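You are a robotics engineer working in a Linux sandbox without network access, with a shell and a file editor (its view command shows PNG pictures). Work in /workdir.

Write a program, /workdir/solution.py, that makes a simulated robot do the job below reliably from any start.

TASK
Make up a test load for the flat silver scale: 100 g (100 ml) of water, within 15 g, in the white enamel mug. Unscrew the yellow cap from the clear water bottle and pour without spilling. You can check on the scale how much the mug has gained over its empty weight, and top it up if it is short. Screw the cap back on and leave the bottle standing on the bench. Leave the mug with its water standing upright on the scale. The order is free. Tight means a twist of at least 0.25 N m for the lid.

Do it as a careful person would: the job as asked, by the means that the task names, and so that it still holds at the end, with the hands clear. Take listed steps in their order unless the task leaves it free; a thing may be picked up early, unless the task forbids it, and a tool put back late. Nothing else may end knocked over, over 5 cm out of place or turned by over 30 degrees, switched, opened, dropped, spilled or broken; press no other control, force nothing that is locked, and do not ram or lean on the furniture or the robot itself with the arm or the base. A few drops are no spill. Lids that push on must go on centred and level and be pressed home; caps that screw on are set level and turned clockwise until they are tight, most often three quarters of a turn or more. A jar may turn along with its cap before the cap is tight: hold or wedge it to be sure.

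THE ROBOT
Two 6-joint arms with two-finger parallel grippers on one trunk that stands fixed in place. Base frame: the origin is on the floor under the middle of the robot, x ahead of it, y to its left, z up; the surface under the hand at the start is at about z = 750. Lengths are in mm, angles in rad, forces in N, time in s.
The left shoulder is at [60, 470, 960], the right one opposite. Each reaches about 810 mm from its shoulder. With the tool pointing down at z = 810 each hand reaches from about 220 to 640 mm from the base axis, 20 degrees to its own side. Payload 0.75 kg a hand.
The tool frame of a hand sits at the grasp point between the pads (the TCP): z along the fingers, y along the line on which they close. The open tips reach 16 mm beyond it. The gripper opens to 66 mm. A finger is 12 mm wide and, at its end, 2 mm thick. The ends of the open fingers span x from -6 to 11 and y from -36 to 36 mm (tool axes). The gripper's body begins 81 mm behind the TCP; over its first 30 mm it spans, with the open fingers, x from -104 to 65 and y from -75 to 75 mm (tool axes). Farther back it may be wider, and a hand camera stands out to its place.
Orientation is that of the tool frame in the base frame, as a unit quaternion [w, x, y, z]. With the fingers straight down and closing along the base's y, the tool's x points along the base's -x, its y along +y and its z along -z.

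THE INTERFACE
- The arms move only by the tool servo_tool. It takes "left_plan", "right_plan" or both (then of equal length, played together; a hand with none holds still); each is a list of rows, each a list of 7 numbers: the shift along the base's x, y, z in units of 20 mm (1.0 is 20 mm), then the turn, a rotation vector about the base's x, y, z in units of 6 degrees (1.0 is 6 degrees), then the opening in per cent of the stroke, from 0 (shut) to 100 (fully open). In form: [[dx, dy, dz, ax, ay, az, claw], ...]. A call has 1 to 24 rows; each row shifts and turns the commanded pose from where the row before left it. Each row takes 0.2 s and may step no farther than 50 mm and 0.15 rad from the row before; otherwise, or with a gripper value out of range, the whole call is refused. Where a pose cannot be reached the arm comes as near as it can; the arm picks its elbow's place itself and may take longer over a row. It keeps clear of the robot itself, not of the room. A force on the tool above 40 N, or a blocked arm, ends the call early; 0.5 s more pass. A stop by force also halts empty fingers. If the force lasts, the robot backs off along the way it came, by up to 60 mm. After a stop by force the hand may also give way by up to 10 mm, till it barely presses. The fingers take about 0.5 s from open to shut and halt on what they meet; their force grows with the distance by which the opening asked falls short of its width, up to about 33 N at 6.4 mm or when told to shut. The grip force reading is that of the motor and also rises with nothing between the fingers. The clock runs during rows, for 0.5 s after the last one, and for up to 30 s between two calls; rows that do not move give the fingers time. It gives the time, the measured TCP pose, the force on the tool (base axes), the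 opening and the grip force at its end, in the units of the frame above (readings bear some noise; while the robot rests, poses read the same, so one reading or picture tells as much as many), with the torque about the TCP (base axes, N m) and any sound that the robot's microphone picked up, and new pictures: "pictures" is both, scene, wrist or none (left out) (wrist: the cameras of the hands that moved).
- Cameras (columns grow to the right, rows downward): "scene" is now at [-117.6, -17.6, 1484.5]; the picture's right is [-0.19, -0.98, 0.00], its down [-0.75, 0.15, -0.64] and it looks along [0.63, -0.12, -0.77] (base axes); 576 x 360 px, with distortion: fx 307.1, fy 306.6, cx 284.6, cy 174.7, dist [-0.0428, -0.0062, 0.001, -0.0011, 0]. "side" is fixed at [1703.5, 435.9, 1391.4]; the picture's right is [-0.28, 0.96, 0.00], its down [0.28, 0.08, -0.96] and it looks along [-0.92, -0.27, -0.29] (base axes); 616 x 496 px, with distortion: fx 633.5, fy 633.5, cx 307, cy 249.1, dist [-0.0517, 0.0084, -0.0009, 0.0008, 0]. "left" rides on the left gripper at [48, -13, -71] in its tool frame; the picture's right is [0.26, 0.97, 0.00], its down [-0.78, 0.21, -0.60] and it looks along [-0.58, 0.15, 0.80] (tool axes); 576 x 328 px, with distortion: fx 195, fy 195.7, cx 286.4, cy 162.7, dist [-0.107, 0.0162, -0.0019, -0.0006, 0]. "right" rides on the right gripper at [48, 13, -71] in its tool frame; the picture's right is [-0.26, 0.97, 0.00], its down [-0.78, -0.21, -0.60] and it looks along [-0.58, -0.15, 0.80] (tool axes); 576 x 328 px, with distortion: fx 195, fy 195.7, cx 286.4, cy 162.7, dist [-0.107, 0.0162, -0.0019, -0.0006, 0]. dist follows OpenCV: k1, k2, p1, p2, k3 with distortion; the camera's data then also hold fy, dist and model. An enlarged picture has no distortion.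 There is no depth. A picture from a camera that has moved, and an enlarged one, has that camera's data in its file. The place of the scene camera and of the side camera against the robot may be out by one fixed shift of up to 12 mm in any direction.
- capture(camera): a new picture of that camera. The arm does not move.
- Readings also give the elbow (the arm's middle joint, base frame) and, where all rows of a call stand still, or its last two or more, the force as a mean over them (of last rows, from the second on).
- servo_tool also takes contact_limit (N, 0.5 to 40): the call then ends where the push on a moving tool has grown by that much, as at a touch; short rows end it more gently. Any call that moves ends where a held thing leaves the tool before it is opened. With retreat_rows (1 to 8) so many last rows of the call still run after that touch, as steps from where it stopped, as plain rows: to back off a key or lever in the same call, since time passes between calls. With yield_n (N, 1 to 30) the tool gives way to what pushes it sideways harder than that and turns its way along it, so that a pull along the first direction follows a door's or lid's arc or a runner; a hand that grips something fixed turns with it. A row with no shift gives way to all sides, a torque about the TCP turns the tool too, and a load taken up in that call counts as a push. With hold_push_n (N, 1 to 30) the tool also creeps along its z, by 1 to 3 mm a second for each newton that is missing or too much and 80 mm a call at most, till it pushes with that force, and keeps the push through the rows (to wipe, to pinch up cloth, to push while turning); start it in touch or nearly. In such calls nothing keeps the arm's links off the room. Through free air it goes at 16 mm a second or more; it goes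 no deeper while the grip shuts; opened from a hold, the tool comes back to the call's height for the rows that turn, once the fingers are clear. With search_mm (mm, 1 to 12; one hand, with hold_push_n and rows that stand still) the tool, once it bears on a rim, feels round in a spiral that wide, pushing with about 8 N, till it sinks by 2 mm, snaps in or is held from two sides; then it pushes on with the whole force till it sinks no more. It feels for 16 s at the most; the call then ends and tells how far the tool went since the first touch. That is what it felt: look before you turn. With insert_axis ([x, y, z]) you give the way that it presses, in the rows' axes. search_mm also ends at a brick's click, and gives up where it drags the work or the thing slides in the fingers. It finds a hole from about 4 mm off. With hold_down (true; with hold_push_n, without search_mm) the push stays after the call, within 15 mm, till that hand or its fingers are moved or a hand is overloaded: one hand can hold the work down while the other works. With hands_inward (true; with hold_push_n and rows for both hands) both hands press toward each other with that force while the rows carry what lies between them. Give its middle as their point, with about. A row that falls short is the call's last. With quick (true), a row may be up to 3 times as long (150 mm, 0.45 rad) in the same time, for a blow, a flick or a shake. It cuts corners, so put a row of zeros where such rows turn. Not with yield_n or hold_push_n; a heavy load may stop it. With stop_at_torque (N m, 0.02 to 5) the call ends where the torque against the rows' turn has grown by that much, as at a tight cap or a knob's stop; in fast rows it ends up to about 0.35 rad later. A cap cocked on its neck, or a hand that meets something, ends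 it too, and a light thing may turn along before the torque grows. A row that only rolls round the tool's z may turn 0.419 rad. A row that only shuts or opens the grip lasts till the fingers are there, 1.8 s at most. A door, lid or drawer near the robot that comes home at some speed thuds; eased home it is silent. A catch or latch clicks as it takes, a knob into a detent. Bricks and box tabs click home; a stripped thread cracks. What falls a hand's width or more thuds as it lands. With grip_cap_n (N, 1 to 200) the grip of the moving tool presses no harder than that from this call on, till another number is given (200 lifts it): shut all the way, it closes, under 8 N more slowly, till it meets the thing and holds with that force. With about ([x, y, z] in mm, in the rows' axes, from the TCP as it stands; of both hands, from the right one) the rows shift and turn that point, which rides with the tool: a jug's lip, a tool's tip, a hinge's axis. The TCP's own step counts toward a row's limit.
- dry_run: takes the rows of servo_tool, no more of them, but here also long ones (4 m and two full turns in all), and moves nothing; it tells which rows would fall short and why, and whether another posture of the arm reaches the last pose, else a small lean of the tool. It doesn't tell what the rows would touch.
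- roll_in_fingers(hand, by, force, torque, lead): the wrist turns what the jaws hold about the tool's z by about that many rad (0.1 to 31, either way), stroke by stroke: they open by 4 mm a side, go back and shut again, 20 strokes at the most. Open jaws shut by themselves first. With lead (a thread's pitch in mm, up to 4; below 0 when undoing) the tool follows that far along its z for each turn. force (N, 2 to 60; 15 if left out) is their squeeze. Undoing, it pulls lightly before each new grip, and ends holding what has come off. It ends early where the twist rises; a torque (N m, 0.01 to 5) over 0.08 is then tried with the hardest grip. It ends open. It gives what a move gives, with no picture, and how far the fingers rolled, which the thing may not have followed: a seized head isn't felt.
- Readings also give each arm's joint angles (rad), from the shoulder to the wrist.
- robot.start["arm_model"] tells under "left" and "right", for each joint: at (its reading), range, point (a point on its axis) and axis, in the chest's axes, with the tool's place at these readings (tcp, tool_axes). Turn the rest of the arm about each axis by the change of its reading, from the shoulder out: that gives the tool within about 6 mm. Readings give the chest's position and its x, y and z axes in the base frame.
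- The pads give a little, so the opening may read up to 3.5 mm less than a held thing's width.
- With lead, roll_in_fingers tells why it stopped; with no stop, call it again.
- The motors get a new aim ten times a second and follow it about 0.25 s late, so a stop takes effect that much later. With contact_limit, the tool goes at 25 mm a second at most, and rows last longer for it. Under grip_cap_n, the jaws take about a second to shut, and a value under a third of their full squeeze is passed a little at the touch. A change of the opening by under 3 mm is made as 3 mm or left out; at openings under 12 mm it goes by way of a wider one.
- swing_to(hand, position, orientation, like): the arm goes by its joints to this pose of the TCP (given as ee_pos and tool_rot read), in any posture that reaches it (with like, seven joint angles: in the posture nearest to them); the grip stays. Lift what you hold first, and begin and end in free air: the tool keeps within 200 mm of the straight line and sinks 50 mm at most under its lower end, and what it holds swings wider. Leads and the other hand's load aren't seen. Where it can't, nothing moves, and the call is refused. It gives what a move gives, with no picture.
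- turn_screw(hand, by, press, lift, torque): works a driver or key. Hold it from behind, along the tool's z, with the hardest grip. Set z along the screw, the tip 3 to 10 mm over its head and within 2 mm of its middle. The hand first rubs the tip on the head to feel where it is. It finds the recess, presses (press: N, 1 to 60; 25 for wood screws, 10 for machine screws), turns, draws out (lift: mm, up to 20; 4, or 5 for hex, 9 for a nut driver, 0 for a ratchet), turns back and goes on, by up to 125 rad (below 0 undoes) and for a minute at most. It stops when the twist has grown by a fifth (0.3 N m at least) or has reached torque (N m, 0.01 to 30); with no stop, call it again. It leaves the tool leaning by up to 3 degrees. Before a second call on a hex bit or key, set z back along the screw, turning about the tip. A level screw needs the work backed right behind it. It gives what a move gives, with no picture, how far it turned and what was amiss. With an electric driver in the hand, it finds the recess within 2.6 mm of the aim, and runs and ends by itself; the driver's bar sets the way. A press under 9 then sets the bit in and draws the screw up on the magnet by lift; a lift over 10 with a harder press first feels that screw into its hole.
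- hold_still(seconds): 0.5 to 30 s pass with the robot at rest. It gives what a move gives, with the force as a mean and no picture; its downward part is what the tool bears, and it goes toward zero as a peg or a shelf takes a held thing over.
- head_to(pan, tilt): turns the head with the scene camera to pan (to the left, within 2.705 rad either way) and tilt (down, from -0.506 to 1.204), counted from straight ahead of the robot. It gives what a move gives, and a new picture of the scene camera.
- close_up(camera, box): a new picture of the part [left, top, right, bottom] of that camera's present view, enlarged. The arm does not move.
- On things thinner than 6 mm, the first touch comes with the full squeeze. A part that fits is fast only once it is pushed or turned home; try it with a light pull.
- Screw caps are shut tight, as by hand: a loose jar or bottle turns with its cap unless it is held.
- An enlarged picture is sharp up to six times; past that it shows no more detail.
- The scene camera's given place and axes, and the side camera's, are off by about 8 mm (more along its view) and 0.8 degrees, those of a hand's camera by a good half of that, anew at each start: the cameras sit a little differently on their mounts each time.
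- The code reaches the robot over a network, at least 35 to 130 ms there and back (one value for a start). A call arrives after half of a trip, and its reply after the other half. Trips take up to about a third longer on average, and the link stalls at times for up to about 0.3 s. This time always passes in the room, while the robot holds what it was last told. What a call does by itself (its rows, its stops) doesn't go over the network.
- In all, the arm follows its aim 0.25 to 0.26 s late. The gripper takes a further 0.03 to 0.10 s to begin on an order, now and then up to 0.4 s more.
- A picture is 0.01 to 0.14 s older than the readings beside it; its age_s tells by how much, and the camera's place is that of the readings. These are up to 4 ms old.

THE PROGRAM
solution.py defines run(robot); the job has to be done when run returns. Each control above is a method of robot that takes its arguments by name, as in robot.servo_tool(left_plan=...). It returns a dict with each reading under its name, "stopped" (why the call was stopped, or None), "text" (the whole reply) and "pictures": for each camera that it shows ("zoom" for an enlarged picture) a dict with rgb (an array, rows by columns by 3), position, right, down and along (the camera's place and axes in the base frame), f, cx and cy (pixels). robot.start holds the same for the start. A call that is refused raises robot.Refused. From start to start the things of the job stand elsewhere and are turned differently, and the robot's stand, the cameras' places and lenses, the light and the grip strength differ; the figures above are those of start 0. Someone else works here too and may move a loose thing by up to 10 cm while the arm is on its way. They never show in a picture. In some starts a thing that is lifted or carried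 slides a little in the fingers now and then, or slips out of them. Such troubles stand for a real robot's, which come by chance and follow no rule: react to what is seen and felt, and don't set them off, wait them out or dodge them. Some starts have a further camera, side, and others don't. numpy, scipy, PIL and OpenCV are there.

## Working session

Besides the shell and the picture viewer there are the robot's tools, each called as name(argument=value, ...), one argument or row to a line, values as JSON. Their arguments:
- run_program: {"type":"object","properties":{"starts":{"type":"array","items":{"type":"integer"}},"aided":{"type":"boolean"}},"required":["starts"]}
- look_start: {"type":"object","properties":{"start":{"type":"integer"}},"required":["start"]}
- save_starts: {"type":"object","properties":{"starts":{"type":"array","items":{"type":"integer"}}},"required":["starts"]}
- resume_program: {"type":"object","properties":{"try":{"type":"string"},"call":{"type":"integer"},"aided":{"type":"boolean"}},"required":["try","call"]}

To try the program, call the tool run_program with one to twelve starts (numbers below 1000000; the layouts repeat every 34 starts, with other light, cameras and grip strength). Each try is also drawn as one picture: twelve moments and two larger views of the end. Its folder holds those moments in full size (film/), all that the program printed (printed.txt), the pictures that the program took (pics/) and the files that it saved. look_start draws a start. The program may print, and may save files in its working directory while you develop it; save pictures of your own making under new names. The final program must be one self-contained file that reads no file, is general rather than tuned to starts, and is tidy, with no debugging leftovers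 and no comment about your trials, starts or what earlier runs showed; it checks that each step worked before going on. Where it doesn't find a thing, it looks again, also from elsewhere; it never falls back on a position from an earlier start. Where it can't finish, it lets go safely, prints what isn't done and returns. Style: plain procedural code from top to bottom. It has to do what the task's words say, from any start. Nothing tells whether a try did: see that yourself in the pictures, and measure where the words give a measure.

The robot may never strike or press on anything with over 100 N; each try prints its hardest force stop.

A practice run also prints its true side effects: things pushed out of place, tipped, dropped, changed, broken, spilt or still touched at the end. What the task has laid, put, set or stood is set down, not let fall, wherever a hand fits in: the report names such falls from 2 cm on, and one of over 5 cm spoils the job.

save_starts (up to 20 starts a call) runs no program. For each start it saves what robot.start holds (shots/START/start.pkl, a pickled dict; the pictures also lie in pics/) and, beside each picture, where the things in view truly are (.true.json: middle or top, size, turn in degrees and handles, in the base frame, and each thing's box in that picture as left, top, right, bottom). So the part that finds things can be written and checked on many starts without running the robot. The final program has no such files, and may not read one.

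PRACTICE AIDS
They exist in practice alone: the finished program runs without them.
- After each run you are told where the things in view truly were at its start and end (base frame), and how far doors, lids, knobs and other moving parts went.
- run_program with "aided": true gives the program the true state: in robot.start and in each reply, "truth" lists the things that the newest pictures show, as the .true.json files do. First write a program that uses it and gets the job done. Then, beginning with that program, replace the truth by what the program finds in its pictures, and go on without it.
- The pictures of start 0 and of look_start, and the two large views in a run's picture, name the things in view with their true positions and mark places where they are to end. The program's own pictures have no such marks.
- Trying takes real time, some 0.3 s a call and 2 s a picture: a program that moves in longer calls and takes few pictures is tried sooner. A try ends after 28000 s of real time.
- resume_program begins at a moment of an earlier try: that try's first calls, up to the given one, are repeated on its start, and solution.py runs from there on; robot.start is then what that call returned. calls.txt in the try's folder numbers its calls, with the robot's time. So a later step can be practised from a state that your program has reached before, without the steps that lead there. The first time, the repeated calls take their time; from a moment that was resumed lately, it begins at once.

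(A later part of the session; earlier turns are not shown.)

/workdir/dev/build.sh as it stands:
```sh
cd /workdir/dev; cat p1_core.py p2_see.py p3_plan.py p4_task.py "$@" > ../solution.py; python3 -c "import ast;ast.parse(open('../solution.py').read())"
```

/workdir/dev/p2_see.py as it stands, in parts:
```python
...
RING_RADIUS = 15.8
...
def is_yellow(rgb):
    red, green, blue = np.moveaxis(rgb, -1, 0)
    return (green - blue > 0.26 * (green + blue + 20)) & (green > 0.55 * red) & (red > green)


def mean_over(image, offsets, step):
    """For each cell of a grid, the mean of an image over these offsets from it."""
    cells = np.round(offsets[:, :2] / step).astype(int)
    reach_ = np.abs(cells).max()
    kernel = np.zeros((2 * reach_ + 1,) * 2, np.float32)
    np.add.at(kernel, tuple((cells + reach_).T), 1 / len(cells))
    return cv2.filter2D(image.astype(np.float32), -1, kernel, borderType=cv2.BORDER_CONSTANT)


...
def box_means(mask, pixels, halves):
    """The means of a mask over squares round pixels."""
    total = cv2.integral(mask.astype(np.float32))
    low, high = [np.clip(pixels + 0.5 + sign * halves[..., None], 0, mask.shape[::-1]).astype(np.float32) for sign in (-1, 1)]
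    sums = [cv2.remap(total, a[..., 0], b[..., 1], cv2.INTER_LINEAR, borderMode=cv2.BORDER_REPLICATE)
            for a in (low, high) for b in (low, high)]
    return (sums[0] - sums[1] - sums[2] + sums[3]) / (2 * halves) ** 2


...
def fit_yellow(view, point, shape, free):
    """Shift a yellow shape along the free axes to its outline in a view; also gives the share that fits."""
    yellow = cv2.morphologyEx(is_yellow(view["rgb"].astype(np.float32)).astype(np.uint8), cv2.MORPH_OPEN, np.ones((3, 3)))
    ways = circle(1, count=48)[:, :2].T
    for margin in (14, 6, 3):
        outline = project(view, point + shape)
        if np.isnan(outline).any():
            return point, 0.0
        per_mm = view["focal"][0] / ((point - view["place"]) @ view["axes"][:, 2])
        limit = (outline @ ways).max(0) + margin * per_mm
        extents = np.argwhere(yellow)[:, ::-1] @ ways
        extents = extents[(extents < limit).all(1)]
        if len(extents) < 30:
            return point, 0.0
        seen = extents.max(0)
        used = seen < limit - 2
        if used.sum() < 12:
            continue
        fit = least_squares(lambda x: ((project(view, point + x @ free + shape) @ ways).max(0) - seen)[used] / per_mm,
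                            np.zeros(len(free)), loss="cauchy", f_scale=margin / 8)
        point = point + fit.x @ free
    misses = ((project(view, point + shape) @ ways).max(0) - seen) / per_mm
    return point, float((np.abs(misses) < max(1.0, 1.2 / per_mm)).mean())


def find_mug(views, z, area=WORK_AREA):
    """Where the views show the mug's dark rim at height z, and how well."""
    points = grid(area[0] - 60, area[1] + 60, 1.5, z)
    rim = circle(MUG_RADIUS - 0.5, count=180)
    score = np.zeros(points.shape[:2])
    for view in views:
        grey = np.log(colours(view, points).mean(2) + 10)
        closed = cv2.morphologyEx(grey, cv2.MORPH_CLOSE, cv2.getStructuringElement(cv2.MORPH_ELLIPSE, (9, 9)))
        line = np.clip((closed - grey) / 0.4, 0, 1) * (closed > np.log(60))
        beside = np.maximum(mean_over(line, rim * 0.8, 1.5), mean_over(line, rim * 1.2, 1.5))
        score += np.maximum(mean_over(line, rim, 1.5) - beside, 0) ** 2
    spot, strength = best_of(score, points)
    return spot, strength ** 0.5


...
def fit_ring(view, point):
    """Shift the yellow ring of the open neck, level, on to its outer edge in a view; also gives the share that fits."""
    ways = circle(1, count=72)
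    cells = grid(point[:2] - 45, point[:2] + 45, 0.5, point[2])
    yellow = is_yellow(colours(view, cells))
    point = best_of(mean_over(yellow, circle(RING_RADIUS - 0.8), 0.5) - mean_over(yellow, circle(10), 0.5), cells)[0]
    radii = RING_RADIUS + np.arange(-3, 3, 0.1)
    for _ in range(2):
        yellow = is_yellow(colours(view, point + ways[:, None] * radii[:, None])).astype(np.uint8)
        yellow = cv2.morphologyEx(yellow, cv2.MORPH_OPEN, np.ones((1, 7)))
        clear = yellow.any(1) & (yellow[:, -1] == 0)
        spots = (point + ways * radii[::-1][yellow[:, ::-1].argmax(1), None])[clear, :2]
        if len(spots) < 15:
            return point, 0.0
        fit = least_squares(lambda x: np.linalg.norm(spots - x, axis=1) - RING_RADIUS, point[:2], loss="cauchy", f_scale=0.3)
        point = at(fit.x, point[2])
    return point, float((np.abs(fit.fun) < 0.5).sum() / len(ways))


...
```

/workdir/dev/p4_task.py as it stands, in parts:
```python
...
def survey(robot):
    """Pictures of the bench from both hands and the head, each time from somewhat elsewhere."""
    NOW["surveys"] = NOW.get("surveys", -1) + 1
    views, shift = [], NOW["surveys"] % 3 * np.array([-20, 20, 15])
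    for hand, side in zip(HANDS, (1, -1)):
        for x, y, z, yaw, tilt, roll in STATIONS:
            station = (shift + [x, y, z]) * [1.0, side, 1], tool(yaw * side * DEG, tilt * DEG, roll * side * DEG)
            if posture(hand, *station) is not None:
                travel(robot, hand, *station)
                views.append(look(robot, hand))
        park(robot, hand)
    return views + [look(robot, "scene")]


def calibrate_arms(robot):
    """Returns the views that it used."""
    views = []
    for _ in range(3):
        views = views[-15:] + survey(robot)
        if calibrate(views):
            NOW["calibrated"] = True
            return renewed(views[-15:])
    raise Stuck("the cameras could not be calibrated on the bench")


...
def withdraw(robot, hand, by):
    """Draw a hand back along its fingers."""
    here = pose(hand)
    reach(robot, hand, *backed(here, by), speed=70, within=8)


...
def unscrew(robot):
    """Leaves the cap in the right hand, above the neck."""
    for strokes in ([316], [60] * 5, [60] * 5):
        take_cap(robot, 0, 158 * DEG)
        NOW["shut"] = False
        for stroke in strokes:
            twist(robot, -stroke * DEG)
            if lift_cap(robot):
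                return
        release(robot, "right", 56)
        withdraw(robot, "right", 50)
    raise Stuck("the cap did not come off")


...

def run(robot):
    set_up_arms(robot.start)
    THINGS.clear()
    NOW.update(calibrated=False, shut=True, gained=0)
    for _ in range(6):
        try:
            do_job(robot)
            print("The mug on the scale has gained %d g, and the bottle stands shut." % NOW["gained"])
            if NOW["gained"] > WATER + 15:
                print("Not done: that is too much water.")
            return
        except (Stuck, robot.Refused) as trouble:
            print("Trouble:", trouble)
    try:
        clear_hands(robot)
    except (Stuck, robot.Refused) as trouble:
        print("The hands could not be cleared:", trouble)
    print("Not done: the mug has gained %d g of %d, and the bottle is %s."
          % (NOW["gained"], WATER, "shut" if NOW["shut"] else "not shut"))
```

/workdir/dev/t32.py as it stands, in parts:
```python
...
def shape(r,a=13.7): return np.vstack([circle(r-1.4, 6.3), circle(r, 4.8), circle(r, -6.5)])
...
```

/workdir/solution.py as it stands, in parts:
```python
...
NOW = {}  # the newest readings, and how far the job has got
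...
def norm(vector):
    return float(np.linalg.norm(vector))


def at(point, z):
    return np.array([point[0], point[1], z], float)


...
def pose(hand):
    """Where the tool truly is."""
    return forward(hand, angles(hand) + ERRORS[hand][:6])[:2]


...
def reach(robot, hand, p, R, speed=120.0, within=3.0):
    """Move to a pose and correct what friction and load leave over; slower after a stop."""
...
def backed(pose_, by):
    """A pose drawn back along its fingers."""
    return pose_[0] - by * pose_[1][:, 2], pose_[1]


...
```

```bash
cd /workdir/dev
python3 - <<'EOF'
def sub(f,a,b,n=1):
    s=open(f).read(); assert s.count(a)==n,(f,a,s.count(a)); open(f,'w').write(s.replace(a,b))
sub('p4_task.py','relayed','moved',3)
sub('p2_see.py','''    reach_ = np.abs(cells).max()
    kernel = np.zeros((2 * reach_ + 1,) * 2, np.float32)
    np.add.at(kernel, tuple((cells + reach_).T), 1 / len(cells))''','''    span = np.abs(cells).max()
    kernel = np.zeros((2 * span + 1,) * 2, np.float32)
    np.add.at(kernel, tuple((cells + span).T), 1 / len(cells))''')
sub('p2_see.py','''        line = np.clip((closed - grey) / 0.4, 0, 1) * (closed > np.log(60))
        beside = np.maximum(mean_over(line, rim * 0.8, 1.5), mean_over(line, rim * 1.2, 1.5))
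        score += np.maximum(mean_over(line, rim, 1.5) - beside, 0) ** 2''','''        dark = np.clip((closed - grey) / 0.4, 0, 1) * (closed > np.log(60))
        beside = np.maximum(mean_over(dark, rim * 0.8, 1.5), mean_over(dark, rim * 1.2, 1.5))
        score += np.maximum(mean_over(dark, rim, 1.5) - beside, 0) ** 2''')
sub('p2_see.py','''    low, high = [np.clip(pixels + 0.5 + sign * halves[..., None], 0, mask.shape[::-1]).astype(np.float32) for sign in (-1, 1)]''',
'''    low, high = [np.clip(pixels + 0.5 + sign * halves[..., None], 0, mask.shape[::-1]).astype(np.float32)
                 for sign in (-1, 1)]''')
sub('p2_see.py','''    yellow = cv2.morphologyEx(is_yellow(view["rgb"].astype(np.float32)).astype(np.uint8), cv2.MORPH_OPEN, np.ones((3, 3)))''',
'''    yellow = is_yellow(view["rgb"].astype(np.float32)).astype(np.uint8)
    yellow = cv2.morphologyEx(yellow, cv2.MORPH_OPEN, np.ones((3, 3)))''')
sub('p2_see.py','''        fit = least_squares(lambda x: np.linalg.norm(spots - x, axis=1) - RING_RADIUS, point[:2], loss="cauchy", f_scale=0.3)''',
'''        fit = least_squares(lambda x: np.linalg.norm(spots - x, axis=1) - RING_RADIUS, point[:2],
                            loss="cauchy", f_scale=0.3)''')
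sub('p4_task.py','''    here = pose(hand)
    reach(robot, hand, *backed(here, by), speed=70, within=8)''','''    reach(robot, hand, *backed(pose(hand), by), speed=70, within=8)''')
sub('p4_task.py','''    """Leaves the cap in the right hand, above the neck."""''','''    """Turn the cap off the held bottle and keep it in the right hand, above the neck."""''')
sub('p4_task.py','''    """Returns the views that it used."""''','''    """Survey the bench till the calibration fits; returns the views of the last survey."""''')
sub('p4_task.py','''    NOW["surveys"] = NOW.get("surveys", -1) + 1
    views, shift = [], NOW["surveys"] % 3 * np.array([-20, 20, 15])
''','''    views, shift = [], NOW["surveys"] % 3 * np.array([-20, 20, 15])
    NOW["surveys"] += 1
''')
sub('p4_task.py','''NOW.update(calibrated=False, shut=True, gained=0)''','''NOW.update(calibrated=False, surveys=0, shut=True, gained=0)''')
sub('p4_task.py','''def run(robot):
''','''def run(robot):
    """Do the job, taking it up again after any trouble."""
''')
EOF
sh build.sh; sed -n '1,40p' ../solution.py; awk 'length>120' ../solution.py | grep -v "^[.+#]" ; cp ../solution.py final_v1.py
```

```text
"""Weigh out 100 g of water from a screw-cap bottle into a mug on a scale.

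The arms first calibrate themselves on the grain of the bench. The mug is set on
the scale, the left hand holds the bottle and pours, and the right hand works the
cap and reads the scale with its camera. Lengths are in mm, angles in rad.
"""
import itertools

import cv2
import numpy as np
from scipy.optimize import least_squares
from scipy.spatial.transform import Rotation

WATER = 100  # grams to pour
BENCH = 750.0
UP = np.array([0.0, 0.0, 1.0])
DEG = np.pi / 180
HANDS = ("left", "right")
REAL_JOINTS = [0, 1, 3, 4, 5, 6]
PITCH = 3.0  # of the cap's thread
WRIST = 200.0  # from the TCP back to the middle of the wrist
FRICTION_LAG = np.array([0.0015, 0.016, 0.005, 0.002, 0.003, 0.0005])

ARMS = {}  # per hand: kinematics, friction state and grip order
ERRORS = {}  # per camera: its mount's shift and turn, and before them a hand's six joint offsets
NOW = {}  # the newest readings, and how far the job has got
HELD = {}  # per hand that carries something: its name, the fingers' width and a pose in which it can be set down


class Stuck(Exception):
    """A step that cannot be done."""


# ---------------------------------------------------------------- kinematics

def turn(vector):
    return Rotation.from_rotvec(vector).as_matrix()


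def turn_of(matrix):
```

run_program(
  starts=[34,35,36,37,38,39,40,41,42,43,44,45],
)

```text
start 34: the program ran to its end; ended at 330 s after 186 calls; force stops 21, the hardest at 40 N; side effects: bottle is still touched; bottle/cap is still touched; picture: runs/033_start34/film.png
truly, at the start (base frame, mm): water bottle middle [396.0, -175.0, 856.0], turned -65.0 degrees; enamel mug middle [335.0, -19.0, 790.0], turned 63.0 degrees; fruit scale pan top [401.0, 250.0, 768.0], turned -90.0 degrees; lid middle [396.0, -175.0, 960.0], turned -65.0 degrees; fruit scale tare button middle [297.0, 195.0, 769.0], slid to -0.0 (shut 0.0, open 2.0); fruit scale middle [383.0, 250.0, 759.0], turned -90.0 degrees
truly, at the end (base frame, mm): water bottle middle [319.0, -103.0, 857.0], turned -61.0 degrees; enamel mug middle [396.0, 414.0, 790.0], turned 141.0 degrees; fruit scale pan top [401.0, 250.0, 768.0], turned -90.0 degrees; lid middle [316.0, -90.0, 963.0], turned -38.0 degrees; fruit scale tare button middle [297.0, 195.0, 769.0], slid to -0.0 (shut 0.0, open 2.0); fruit scale middle [383.0, 250.0, 759.0], turned -90.0 degrees; foam sleeve middle [690.0, -234.0, 758.0], its own corners [[626.0, -210.0, 759.0], [630.0, -268.0, 760.0], [754.0, -259.0, 757.0], [750.0, -201.0, 760.0]], 100% lying open
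truly, parts that move: fruit scale tare button slides from 0 (shut) to 2 (open) mm: -0 at the start, -0 to -0 on the way, -0 at the end
Trouble: the left arm was stopped: stopped in row 22 (left hand): the force on the tool passed its limit at 40 N (the readings are from after the stop); the commanded pose is now the measured one
Trouble: the left arm was stopped: stopped in row 21 (left hand): the force on the tool passed its limit at 40 N (the readings are from after the stop); the commanded pose is now the measured one
Trouble: the left arm was stopped: stopped in row 20 (left hand): the force on the tool passed its limit at 40 N (the readings are from after the stop); the commanded pose is now the measured one
Trouble: the left arm was stopped: stopped in row 22 (left hand): the force on the tool passed its limit at 40 N (the readings are from after the stop); the commanded pose is now the measured one
Trouble: the left arm was stopped: stopped in row 22 (left hand): the force on the tool passed its limit at 40 N (the readings are from after the stop); the commanded pose is now the measured one
Trouble: the left arm was stopped: stopped in row 22 (left hand): the force on the tool passed its limit at 40 N (the readings are from after the stop); the commanded pose is now the measured one
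The hands could not be cleared: the left arm was stopped: stopped in row 22 (left hand): the force on the tool passed its limit at 40 N (the readings are from after the stop); the commanded pose is now the measured one
Not done: the mug has gained 0 g of 100, and the bottle is not shut.

start 35: the program ran to its end; ended at 373 s after 317 calls; force stops 0; side effects: none; picture: runs/033_start35/film.png
truly, at the start (base frame, mm): water bottle middle [447.0, -164.0, 856.0], turned 25.0 degrees; enamel mug middle [349.0, 49.0, 790.0], turned -10.0 degrees; fruit scale pan top [448.0, 205.0, 768.0], turned -90.0 degrees; lid middle [447.0, -164.0, 960.0], turned 25.0 degrees; fruit scale tare button middle [344.0, 150.0, 769.0], slid to -0.0 (shut 0.0, open 2.0); fruit scale middle [430.0, 205.0, 759.0], turned -90.0 degrees
truly, at the end (base frame, mm): water bottle middle [309.0, -97.0, 856.0], turned 46.0 degrees; enamel mug middle [457.0, 214.0, 808.0], turned 33.0 degrees; fruit scale pan top [448.0, 205.0, 768.0], turned -90.0 degrees; lid middle [309.0, -97.0, 960.0], turned 96.0 degrees; fruit scale middle [430.0, 205.0, 759.0], turned -90.0 degrees; fruit scale tare button middle [344.0, 150.0, 769.0], slid to -0.0 (shut 0.0, open 2.0)
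truly, parts that move: fruit scale tare button slides from 0 (shut) to 2 (open) mm: -0 at the start, -0 to -0 on the way, -0 at the end
The mug on the scale has gained 100 g, and the bottle stands shut.

start 36: the program ran to its end; ended at 380 s after 304 calls; force stops 0; side effects: none; picture: runs/033_start36/film.png
truly, at the start (base frame, mm): water bottle middle [528.0, -153.0, 856.0], turned 46.0 degrees; enamel mug middle [584.0, 47.0, 790.0], turned 62.0 degrees; fruit scale pan top [498.0, 264.0, 768.0], turned -90.0 degrees; fruit scale tare button middle [394.0, 209.0, 769.0], slid to -0.0 (shut 0.0, open 2.0); fitted sleeve middle [594.0, -806.0, 782.0], its own corners [[537.0, -792.0, 783.0], [544.0, -839.0, 773.0], [649.0, -836.0, 775.0], [645.0, -771.0, 792.0]], 100% lying open; lid middle [528.0, -153.0, 960.0], turned 46.0 degrees; large sleeved mango middle [594.0, -805.0, 782.0], turned 6.0 degrees; fruit scale middle [480.0, 264.0, 759.0], turned -90.0 degrees
truly, at the end (base frame, mm): water bottle middle [318.0, -95.0, 856.0], turned 86.0 degrees; enamel mug middle [502.0, 269.0, 808.0], turned 73.0 degrees; fruit scale pan top [498.0, 264.0, 768.0], turned -90.0 degrees; lid middle [318.0, -95.0, 960.0], turned 123.0 degrees; fruit scale tare button middle [394.0, 209.0, 769.0], slid to -0.0 (shut 0.0, open 2.0); fruit scale middle [480.0, 264.0, 759.0], turned -90.0 degrees
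truly, parts that move: fruit scale tare button slides from 0 (shut) to 2 (open) mm: -0 at the start, -0 to -0 on the way, -0 at the end
The mug on the scale has gained 98 g, and the bottle stands shut.

start 37: the program ran to its end; ended at 386 s after 325 calls; force stops 0; side effects: none; picture: runs/033_start37/film.png
truly, at the start (base frame, mm): water bottle middle [683.0, -209.0, 856.0], turned -74.0 degrees; enamel mug middle [483.0, 44.0, 790.0], turned -173.0 degrees; fruit scale pan top [592.0, 200.0, 768.0], turned -90.0 degrees; fruit scale tare button middle [488.0, 145.0, 769.0], slid to -0.0 (shut 0.0, open 2.0); fitted sleeve middle [594.0, -805.0, 782.0], its own corners [[538.0, -792.0, 783.0], [544.0, -838.0, 773.0], [649.0, -836.0, 775.0], [645.0, -771.0, 792.0]], 100% lying open; large sleeved mango middle [594.0, -805.0, 782.0], turned 6.0 degrees; fruit scale middle [574.0, 200.0, 759.0], turned -90.0 degrees
truly, at the end (base frame, mm): water bottle middle [310.0, -95.0, 856.0], turned -39.0 degrees; enamel mug middle [575.0, 204.0, 808.0], turned -168.0 degrees; fruit scale pan top [592.0, 200.0, 768.0], turned -90.0 degrees; lid middle [310.0, -95.0, 960.0], turned 4.0 degrees; fruit scale tare button middle [488.0, 145.0, 769.0], slid to -0.0 (shut 0.0, open 2.0)
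truly, parts that move: fruit scale tare button slides from 0 (shut) to 2 (open) mm: -0 at the start, -0 to -0 on the way, -0 at the end; left packing bench drawer slides from 0 (shut) to 885 (open) mm: 0 at the start, 0 to 0 on the way, 0 at the end; spray bottle trigger turns from 0 (shut) to 20 (open) degrees: -0 at the start, -0 to -0 on the way, -0 at the end
The mug on the scale has gained 95 g, and the bottle stands shut.

start 38: the program ran to its end; ended at 378 s after 310 calls; force stops 0; side effects: none; picture: runs/033_start38/film.png
truly, at the start (base frame, mm): water bottle middle [475.0, -374.0, 856.0], turned 91.0 degrees; enamel mug middle [284.0, -148.0, 790.0], turned 168.0 degrees; fruit scale pan top [398.0, 69.0, 768.0], turned -90.0 degrees; lid middle [475.0, -374.0, 960.0], turned 91.0 degrees
truly, at the end (base frame, mm): water bottle middle [334.0, -141.0, 856.0], turned 128.0 degrees; enamel mug middle [400.0, 62.0, 808.0], turned -171.0 degrees; fruit scale pan top [398.0, 69.0, 768.0], turned -90.0 degrees; lid middle [334.0, -141.0, 960.0], turned 169.0 degrees; foam sleeve middle [645.0, -387.0, 758.0], its own corners [[588.0, -348.0, 757.0], [579.0, -405.0, 761.0], [702.0, -426.0, 758.0], [711.0, -368.0, 759.0]], 100% lying open
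truly, parts that move: fruit scale tare button slides from 0 (shut) to 2 (open) mm: -0 at the start, -0 to -0 on the way, -0 at the end
The mug on the scale has gained 98 g, and the bottle stands shut.

start 39: the program ran to its end; ended at 478 s after 300 calls; force stops 0; side effects: none; picture: runs/033_start39/film.png
truly, at the start (base frame, mm): water bottle middle [580.0, -240.0, 856.0], turned -155.0 degrees; enamel mug middle [449.0, 8.0, 790.0], turned -12.0 degrees; fruit scale pan top [498.0, 198.0, 768.0], turned -90.0 degrees; fruit scale tare button middle [394.0, 143.0, 769.0], slid to -0.0 (shut 0.0, open 2.0); fruit scale middle [480.0, 198.0, 759.0], turned -90.0 degrees; fitted sleeve middle [594.0, -755.0, 782.0], its own corners [[538.0, -742.0, 783.0], [544.0, -788.0, 773.0], [649.0, -786.0, 775.0], [645.0, -721.0, 792.0]], 100% lying open; large sleeved mango middle [594.0, -755.0, 782.0], turned 6.0 degrees; lid middle [580.0, -240.0, 960.0], turned -155.0 degrees
truly, at the end (base frame, mm): water bottle middle [580.0, -240.0, 856.0], turned -155.0 degrees; enamel mug middle [512.0, 195.0, 808.0], turned 12.0 degrees; fruit scale pan top [498.0, 198.0, 768.0], turned -90.0 degrees; lid middle [580.0, -240.0, 960.0], turned -155.0 degrees; fruit scale middle [480.0, 198.0, 759.0], turned -90.0 degrees; fruit scale tare button middle [394.0, 143.0, 769.0], slid to -0.0 (shut 0.0, open 2.0)
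truly, parts that move: fruit scale tare button slides from 0 (shut) to 2 (open) mm: -0 at the start, -0 to -0 on the way, -0 at the end
Trouble: the cap is not on the bottle
Trouble: the cap is not on the bottle
Trouble: the cap is not on the bottle
Trouble: the cap is not on the bottle
Trouble: the cap is not on the bottle
Trouble: the cap is not on the bottle
Not done: the mug has gained 0 g of 100, and the bottle is shut.

start 40: the program ran to its end; ended at 385 s after 326 calls; force stops 0; side effects: none; picture: runs/033_start40/film.png
truly, at the start (base frame, mm): water bottle middle [490.0, -76.0, 856.0], turned -19.0 degrees; enamel mug middle [603.0, 60.0, 790.0], turned -152.0 degrees; fruit scale pan top [570.0, 250.0, 768.0], turned -90.0 degrees; lid middle [490.0, -76.0, 960.0], turned -19.0 degrees; fruit scale tare button middle [466.0, 195.0, 769.0], slid to -0.0 (shut 0.0, open 2.0); fruit scale middle [552.0, 250.0, 759.0], turned -90.0 degrees
truly, at the end (base frame, mm): water bottle middle [313.0, -97.0, 856.0], turned -2.0 degrees; enamel mug middle [577.0, 250.0, 808.0], turned -102.0 degrees; fruit scale pan top [570.0, 250.0, 768.0], turned -90.0 degrees; lid middle [313.0, -97.0, 960.0], turned 45.0 degrees; fruit scale tare button middle [466.0, 195.0, 769.0], slid to -0.0 (shut 0.0, open 2.0); fruit scale middle [552.0, 250.0, 759.0], turned -90.0 degrees
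truly, parts that move: fruit scale tare button slides from 0 (shut) to 2 (open) mm: -0 at the start, -0 to -0 on the way, -0 at the end
The mug on the scale has gained 98 g, and the bottle stands shut.

start 41: the program ran to its end; ended at 390 s after 310 calls; force stops 0; side effects: none; picture: runs/033_start41/film.png
truly, at the start (base frame, mm): water bottle middle [288.0, -176.0, 856.0], turned 36.0 degrees; enamel mug middle [305.0, 22.0, 790.0], turned -112.0 degrees; fruit scale pan top [356.0, 250.0, 768.0], turned -90.0 degrees; lid middle [288.0, -176.0, 960.0], turned 36.0 degrees; fruit scale tare button middle [252.0, 195.0, 769.0], slid to -0.0 (shut 0.0, open 2.0); fruit scale middle [338.0, 250.0, 759.0], turned -90.0 degrees
truly, at the end (base frame, mm): water bottle middle [323.0, -93.0, 856.0], turned 57.0 degrees; enamel mug middle [359.0, 235.0, 808.0], turned -87.0 degrees; fruit scale pan top [356.0, 250.0, 768.0], turned -90.0 degrees; lid middle [323.0, -93.0, 960.0], turned 105.0 degrees; fruit scale middle [338.0, 250.0, 759.0], turned -90.0 degrees; fruit scale tare button middle [252.0, 195.0, 769.0], slid to -0.0 (shut 0.0, open 2.0)
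truly, parts that move: fruit scale tare button slides from 0 (shut) to 2 (open) mm: -0 at the start, -0 to -0 on the way, -0 at the end
The mug on the scale has gained 98 g, and the bottle stands shut.

start 42: the program ran to its end; ended at 378 s after 316 calls; force stops 0; side effects: none; picture: runs/033_start42/film.png
truly, at the start (base frame, mm): water bottle middle [493.0, -256.0, 856.0], turned 105.0 degrees; enamel mug middle [534.0, 77.0, 790.0], turned -153.0 degrees; fruit scale pan top [448.0, 256.0, 768.0], turned -90.0 degrees; lid middle [493.0, -256.0, 960.0], turned 105.0 degrees; fruit scale tare button middle [344.0, 201.0, 769.0], slid to -0.0 (shut 0.0, open 2.0); fruit scale middle [430.0, 256.0, 759.0], turned -90.0 degrees
truly, at the end (base frame, mm): water bottle middle [321.0, -98.0, 856.0], turned 141.0 degrees; enamel mug middle [439.0, 250.0, 808.0], turned -144.0 degrees; fruit scale pan top [448.0, 256.0, 768.0], turned -90.0 degrees; lid middle [321.0, -98.0, 960.0], turned -179.0 degrees; fruit scale middle [430.0, 256.0, 759.0], turned -90.0 degrees; fruit scale tare button middle [344.0, 201.0, 769.0], slid to -0.0 (shut 0.0, open 2.0)
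truly, parts that move: fruit scale tare button slides from 0 (shut) to 2 (open) mm: -0 at the start, -0 to -0 on the way, -0 at the end
The mug on the scale has gained 97 g, and the bottle stands shut.

start 43: the program ran to its end; ended at 494 s after 406 calls; force stops 0; side effects: none; picture: runs/033_start43/film.png
truly, at the start (base frame, mm): water bottle middle [426.0, -367.0, 856.0], turned -150.0 degrees; enamel mug middle [563.0, -111.0, 790.0], turned 152.0 degrees; fruit scale pan top [448.0, 103.0, 768.0], turned -90.0 degrees; lid middle [426.0, -367.0, 960.0], turned -150.0 degrees; foam sleeve middle [710.0, -360.0, 770.0], its own corners [[660.0, -406.0, 773.0], [713.0, -428.0, 775.0], [761.0, -314.0, 766.0], [708.0, -291.0, 771.0]], 100% lying open
truly, at the end (base frame, mm): water bottle middle [323.0, -92.0, 856.0], turned -114.0 degrees; enamel mug middle [446.0, 109.0, 808.0], turned -167.0 degrees; fruit scale pan top [448.0, 103.0, 768.0], turned -90.0 degrees; lid middle [323.0, -92.0, 960.0], turned -69.0 degrees; fruit scale middle [430.0, 103.0, 759.0], turned -90.0 degrees
truly, parts that move: fruit scale tare button slides from 0 (shut) to 2 (open) mm: -0 at the start, -0 to -0 on the way, -0 at the end
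Trouble: the cap is not on the bottle
The mug on the scale has gained 98 g, and the bottle stands shut.

start 44: the program ran to its end; ended at 625 s after 477 calls; force stops 0; side effects: none; picture: runs/033_start44/film.png
truly, at the start (base frame, mm): water bottle middle [599.0, -255.0, 856.0], turned -13.0 degrees; enamel mug middle [615.0, -132.0, 790.0], turned 121.0 degrees; fruit scale pan top [498.0, 88.0, 768.0], turned -90.0 degrees; lid middle [599.0, -255.0, 960.0], turned -13.0 degrees; fruit scale tare button middle [394.0, 33.0, 769.0], slid to -0.0 (shut 0.0, open 2.0); fruit scale middle [480.0, 88.0, 759.0], turned -90.0 degrees
truly, at the end (base frame, mm): water bottle middle [312.0, -93.0, 856.0], turned 32.0 degrees; enamel mug middle [499.0, 102.0, 808.0], turned 170.0 degrees; fruit scale pan top [498.0, 88.0, 768.0], turned -90.0 degrees; lid middle [312.0, -93.0, 960.0], turned 76.0 degrees
truly, parts that move: fruit scale tare button slides from 0 (shut) to 2 (open) mm: -0 at the start, -0 to -0 on the way, -0 at the end
Trouble: the cap is not on the bottle
Trouble: the cap is not on the bottle
The mug on the scale has gained 97 g, and the bottle stands shut.

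start 45: the program ran to its end; ended at 466 s after 378 calls; force stops 0; side effects: none; picture: runs/033_start45/film.png
truly, at the start (base frame, mm): water bottle middle [333.0, -173.0, 856.0], turned 157.0 degrees; enamel mug middle [594.0, -63.0, 790.0], turned 114.0 degrees; fruit scale pan top [497.0, 200.0, 768.0], turned -90.0 degrees; lid middle [333.0, -173.0, 960.0], turned 157.0 degrees; fruit scale tare button middle [393.0, 145.0, 769.0], slid to -0.0 (shut 0.0, open 2.0); fruit scale middle [479.0, 200.0, 759.0], turned -90.0 degrees
truly, at the end (base frame, mm): water bottle middle [323.0, -99.0, 856.0], turned 177.0 degrees; enamel mug middle [483.0, 210.0, 808.0], turned 154.0 degrees; fruit scale pan top [497.0, 200.0, 768.0], turned -90.0 degrees; lid middle [323.0, -99.0, 960.0], turned -135.0 degrees; fruit scale middle [479.0, 200.0, 759.0], turned -90.0 degrees; fruit scale tare button middle [393.0, 145.0, 769.0], slid to -0.0 (shut 0.0, open 2.0)
truly, parts that move: fruit scale tare button slides from 0 (shut) to 2 (open) mm: -0 at the start, -0 to -0 on the way, -0 at the end
The mug on the scale has gained 100 g, and the bottle stands shut.
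```

View /workdir/runs/033_start34/film.png

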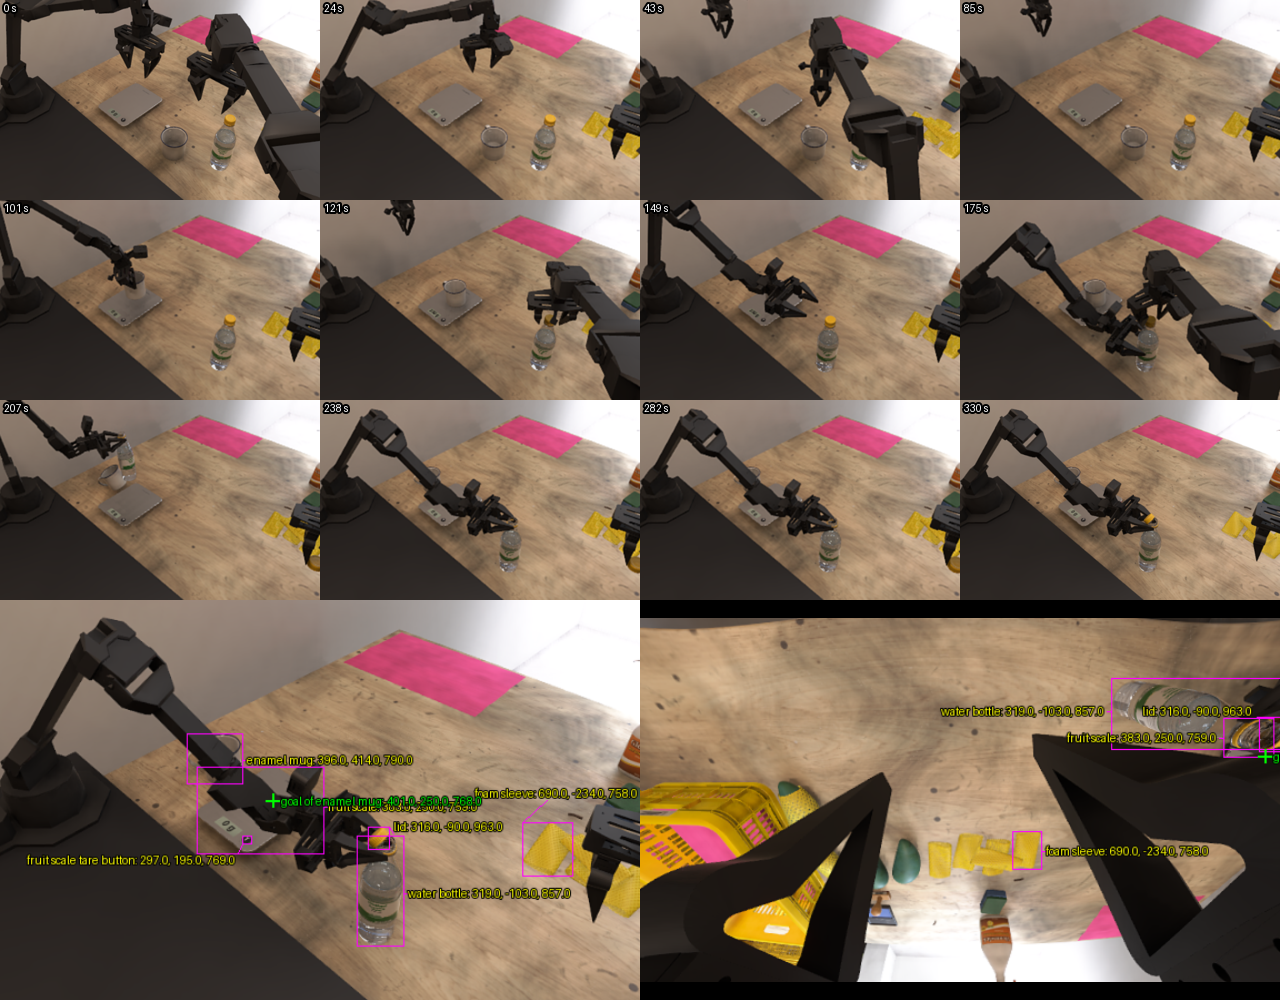

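```bash
cd /workdir/runs; cat 033_start34/calls.txt | sed -n '100,186p' | awk '{printf "%s:%s:%s ",$1,$2,substr($4,1,5)}'; echo; ls 033_start34/pics | grep png | tr '\n' ' '; echo; ls 033_start39/pics | grep "zoom.png" | tr '\n' ' '; ls 033_start34/film; cat ../dev/pics.py
```

```text
100:156.0:servo 101:156.1:close 102:157.0:servo 103:157.8:servo 104:159.8:servo 105:160.7:servo 106:161.5:servo 107:162.3:servo 108:163.2:servo 109:164.4:servo 110:165.4:servo 111:169.7:servo 112:170.5:servo 113:170.6:close 114:171.7:servo 115:171.8:close 116:173.2:servo 117:174.1:servo 118:174.9:servo 119:176.1:servo 120:181.7:servo 121:185.5:servo 122:186.9:servo 123:188.2:servo 124:193.9:servo 125:195.7:servo 126:198.1:servo 127:199.9:servo 128:201.4:servo 129:206.6:servo 130:207.7:servo 131:212.1:servo 132:212.2:captu 133:212.3:captu 134:214.2:servo 135:214.2:captu 136:214.3:captu 137:219.0:servo 138:224.2:servo 139:225.0:servo 140:225.9:servo 141:226.7:servo 142:229.1:servo 143:230.4:servo 144:233.3:servo 145:238.2:servo 146:239.3:servo 147:241.3:servo 148:244.6:servo 149:249.4:servo 150:250.7:servo 151:252.6:servo 152:255.8:servo 153:260.4:servo 154:261.4:servo 155:263.4:servo 156:266.4:servo 157:271.2:servo 158:272.2:servo 159:274.2:servo 160:277.5:servo 161:282.4:servo 162:283.4:servo 163:285.4:servo 164:288.6:servo 165:293.5:servo 166:299.1:servo 167:299.9:servo 168:300.8:servo 169:302.8:servo 170:303.6:servo 171:304.4:servo 172:305.3:servo 173:306.3:servo 174:307.1:servo 175:307.9:servo 176:308.7:servo 177:309.9:servo 178:311.6:servo 179:312.6:servo 180:313.4:servo 181:314.2:servo 182:318.5:servo 183:319.5:servo 184:321.4:servo 185:324.4:servo 186:329.8:servo 
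000_left.png 000_right.png 000_scene.png 000_side.png 007_left.png 009_left.png 013_left.png 015_left.png 019_left.png 021_left.png 024_left.png 027_right.png 030_right.png 033_right.png 036_right.png 040_right.png 042_right.png 045_right.png 047_scene.png 052_left.png 055_left.png 074_left.png 080_zoom.png 082_zoom.png 106_zoom.png 111_zoom.png 114_zoom.png 119_zoom.png 133_zoom.png 135_zoom.png 156_right.png 157_scene.png 159_right.png 160_scene.png 
087_zoom.png 089_zoom.png 139_zoom.png 141_zoom.png 187_zoom.png 235_zoom.png 237_zoom.png 283_zoom.png 285_zoom.png 328_zoom.png 330_zoom.png 00_0s.png
01_24s.png
02_43s.png
03_85s.png
04_101s.png
05_121s.png
06_149s.png
07_175s.png
08_207s.png
09_238s.png
10_282s.png
11_330s.png
import sys,glob
from common import *
run=sys.argv[1];fs=sorted(glob.glob(f'/workdir/runs/{run}/pics/*.png'))
if len(sys.argv)==2: print(' '.join(f.split('/')[-1][:-4] for f in fs)); sys.exit()
ims=[]
for a in sys.argv[2:]:
    f=fs[int(a)] if a[0]=='-' else [f for f in fs if f.split('/')[-1].startswith(a.zfill(3))][0]
    im=cv2.imread(f)[:,:,::-1].copy();k=min(1,340/im.shape[0]);im=cv2.resize(im,None,fx=k,fy=k,interpolation=cv2.INTER_AREA);cv2.putText(im,f.split('/')[-1][:-4],(5,15),0,.5,(255,0,0),1);ims.append(im)
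sheet(ims,3 if len(ims)!=4 else 2)
```

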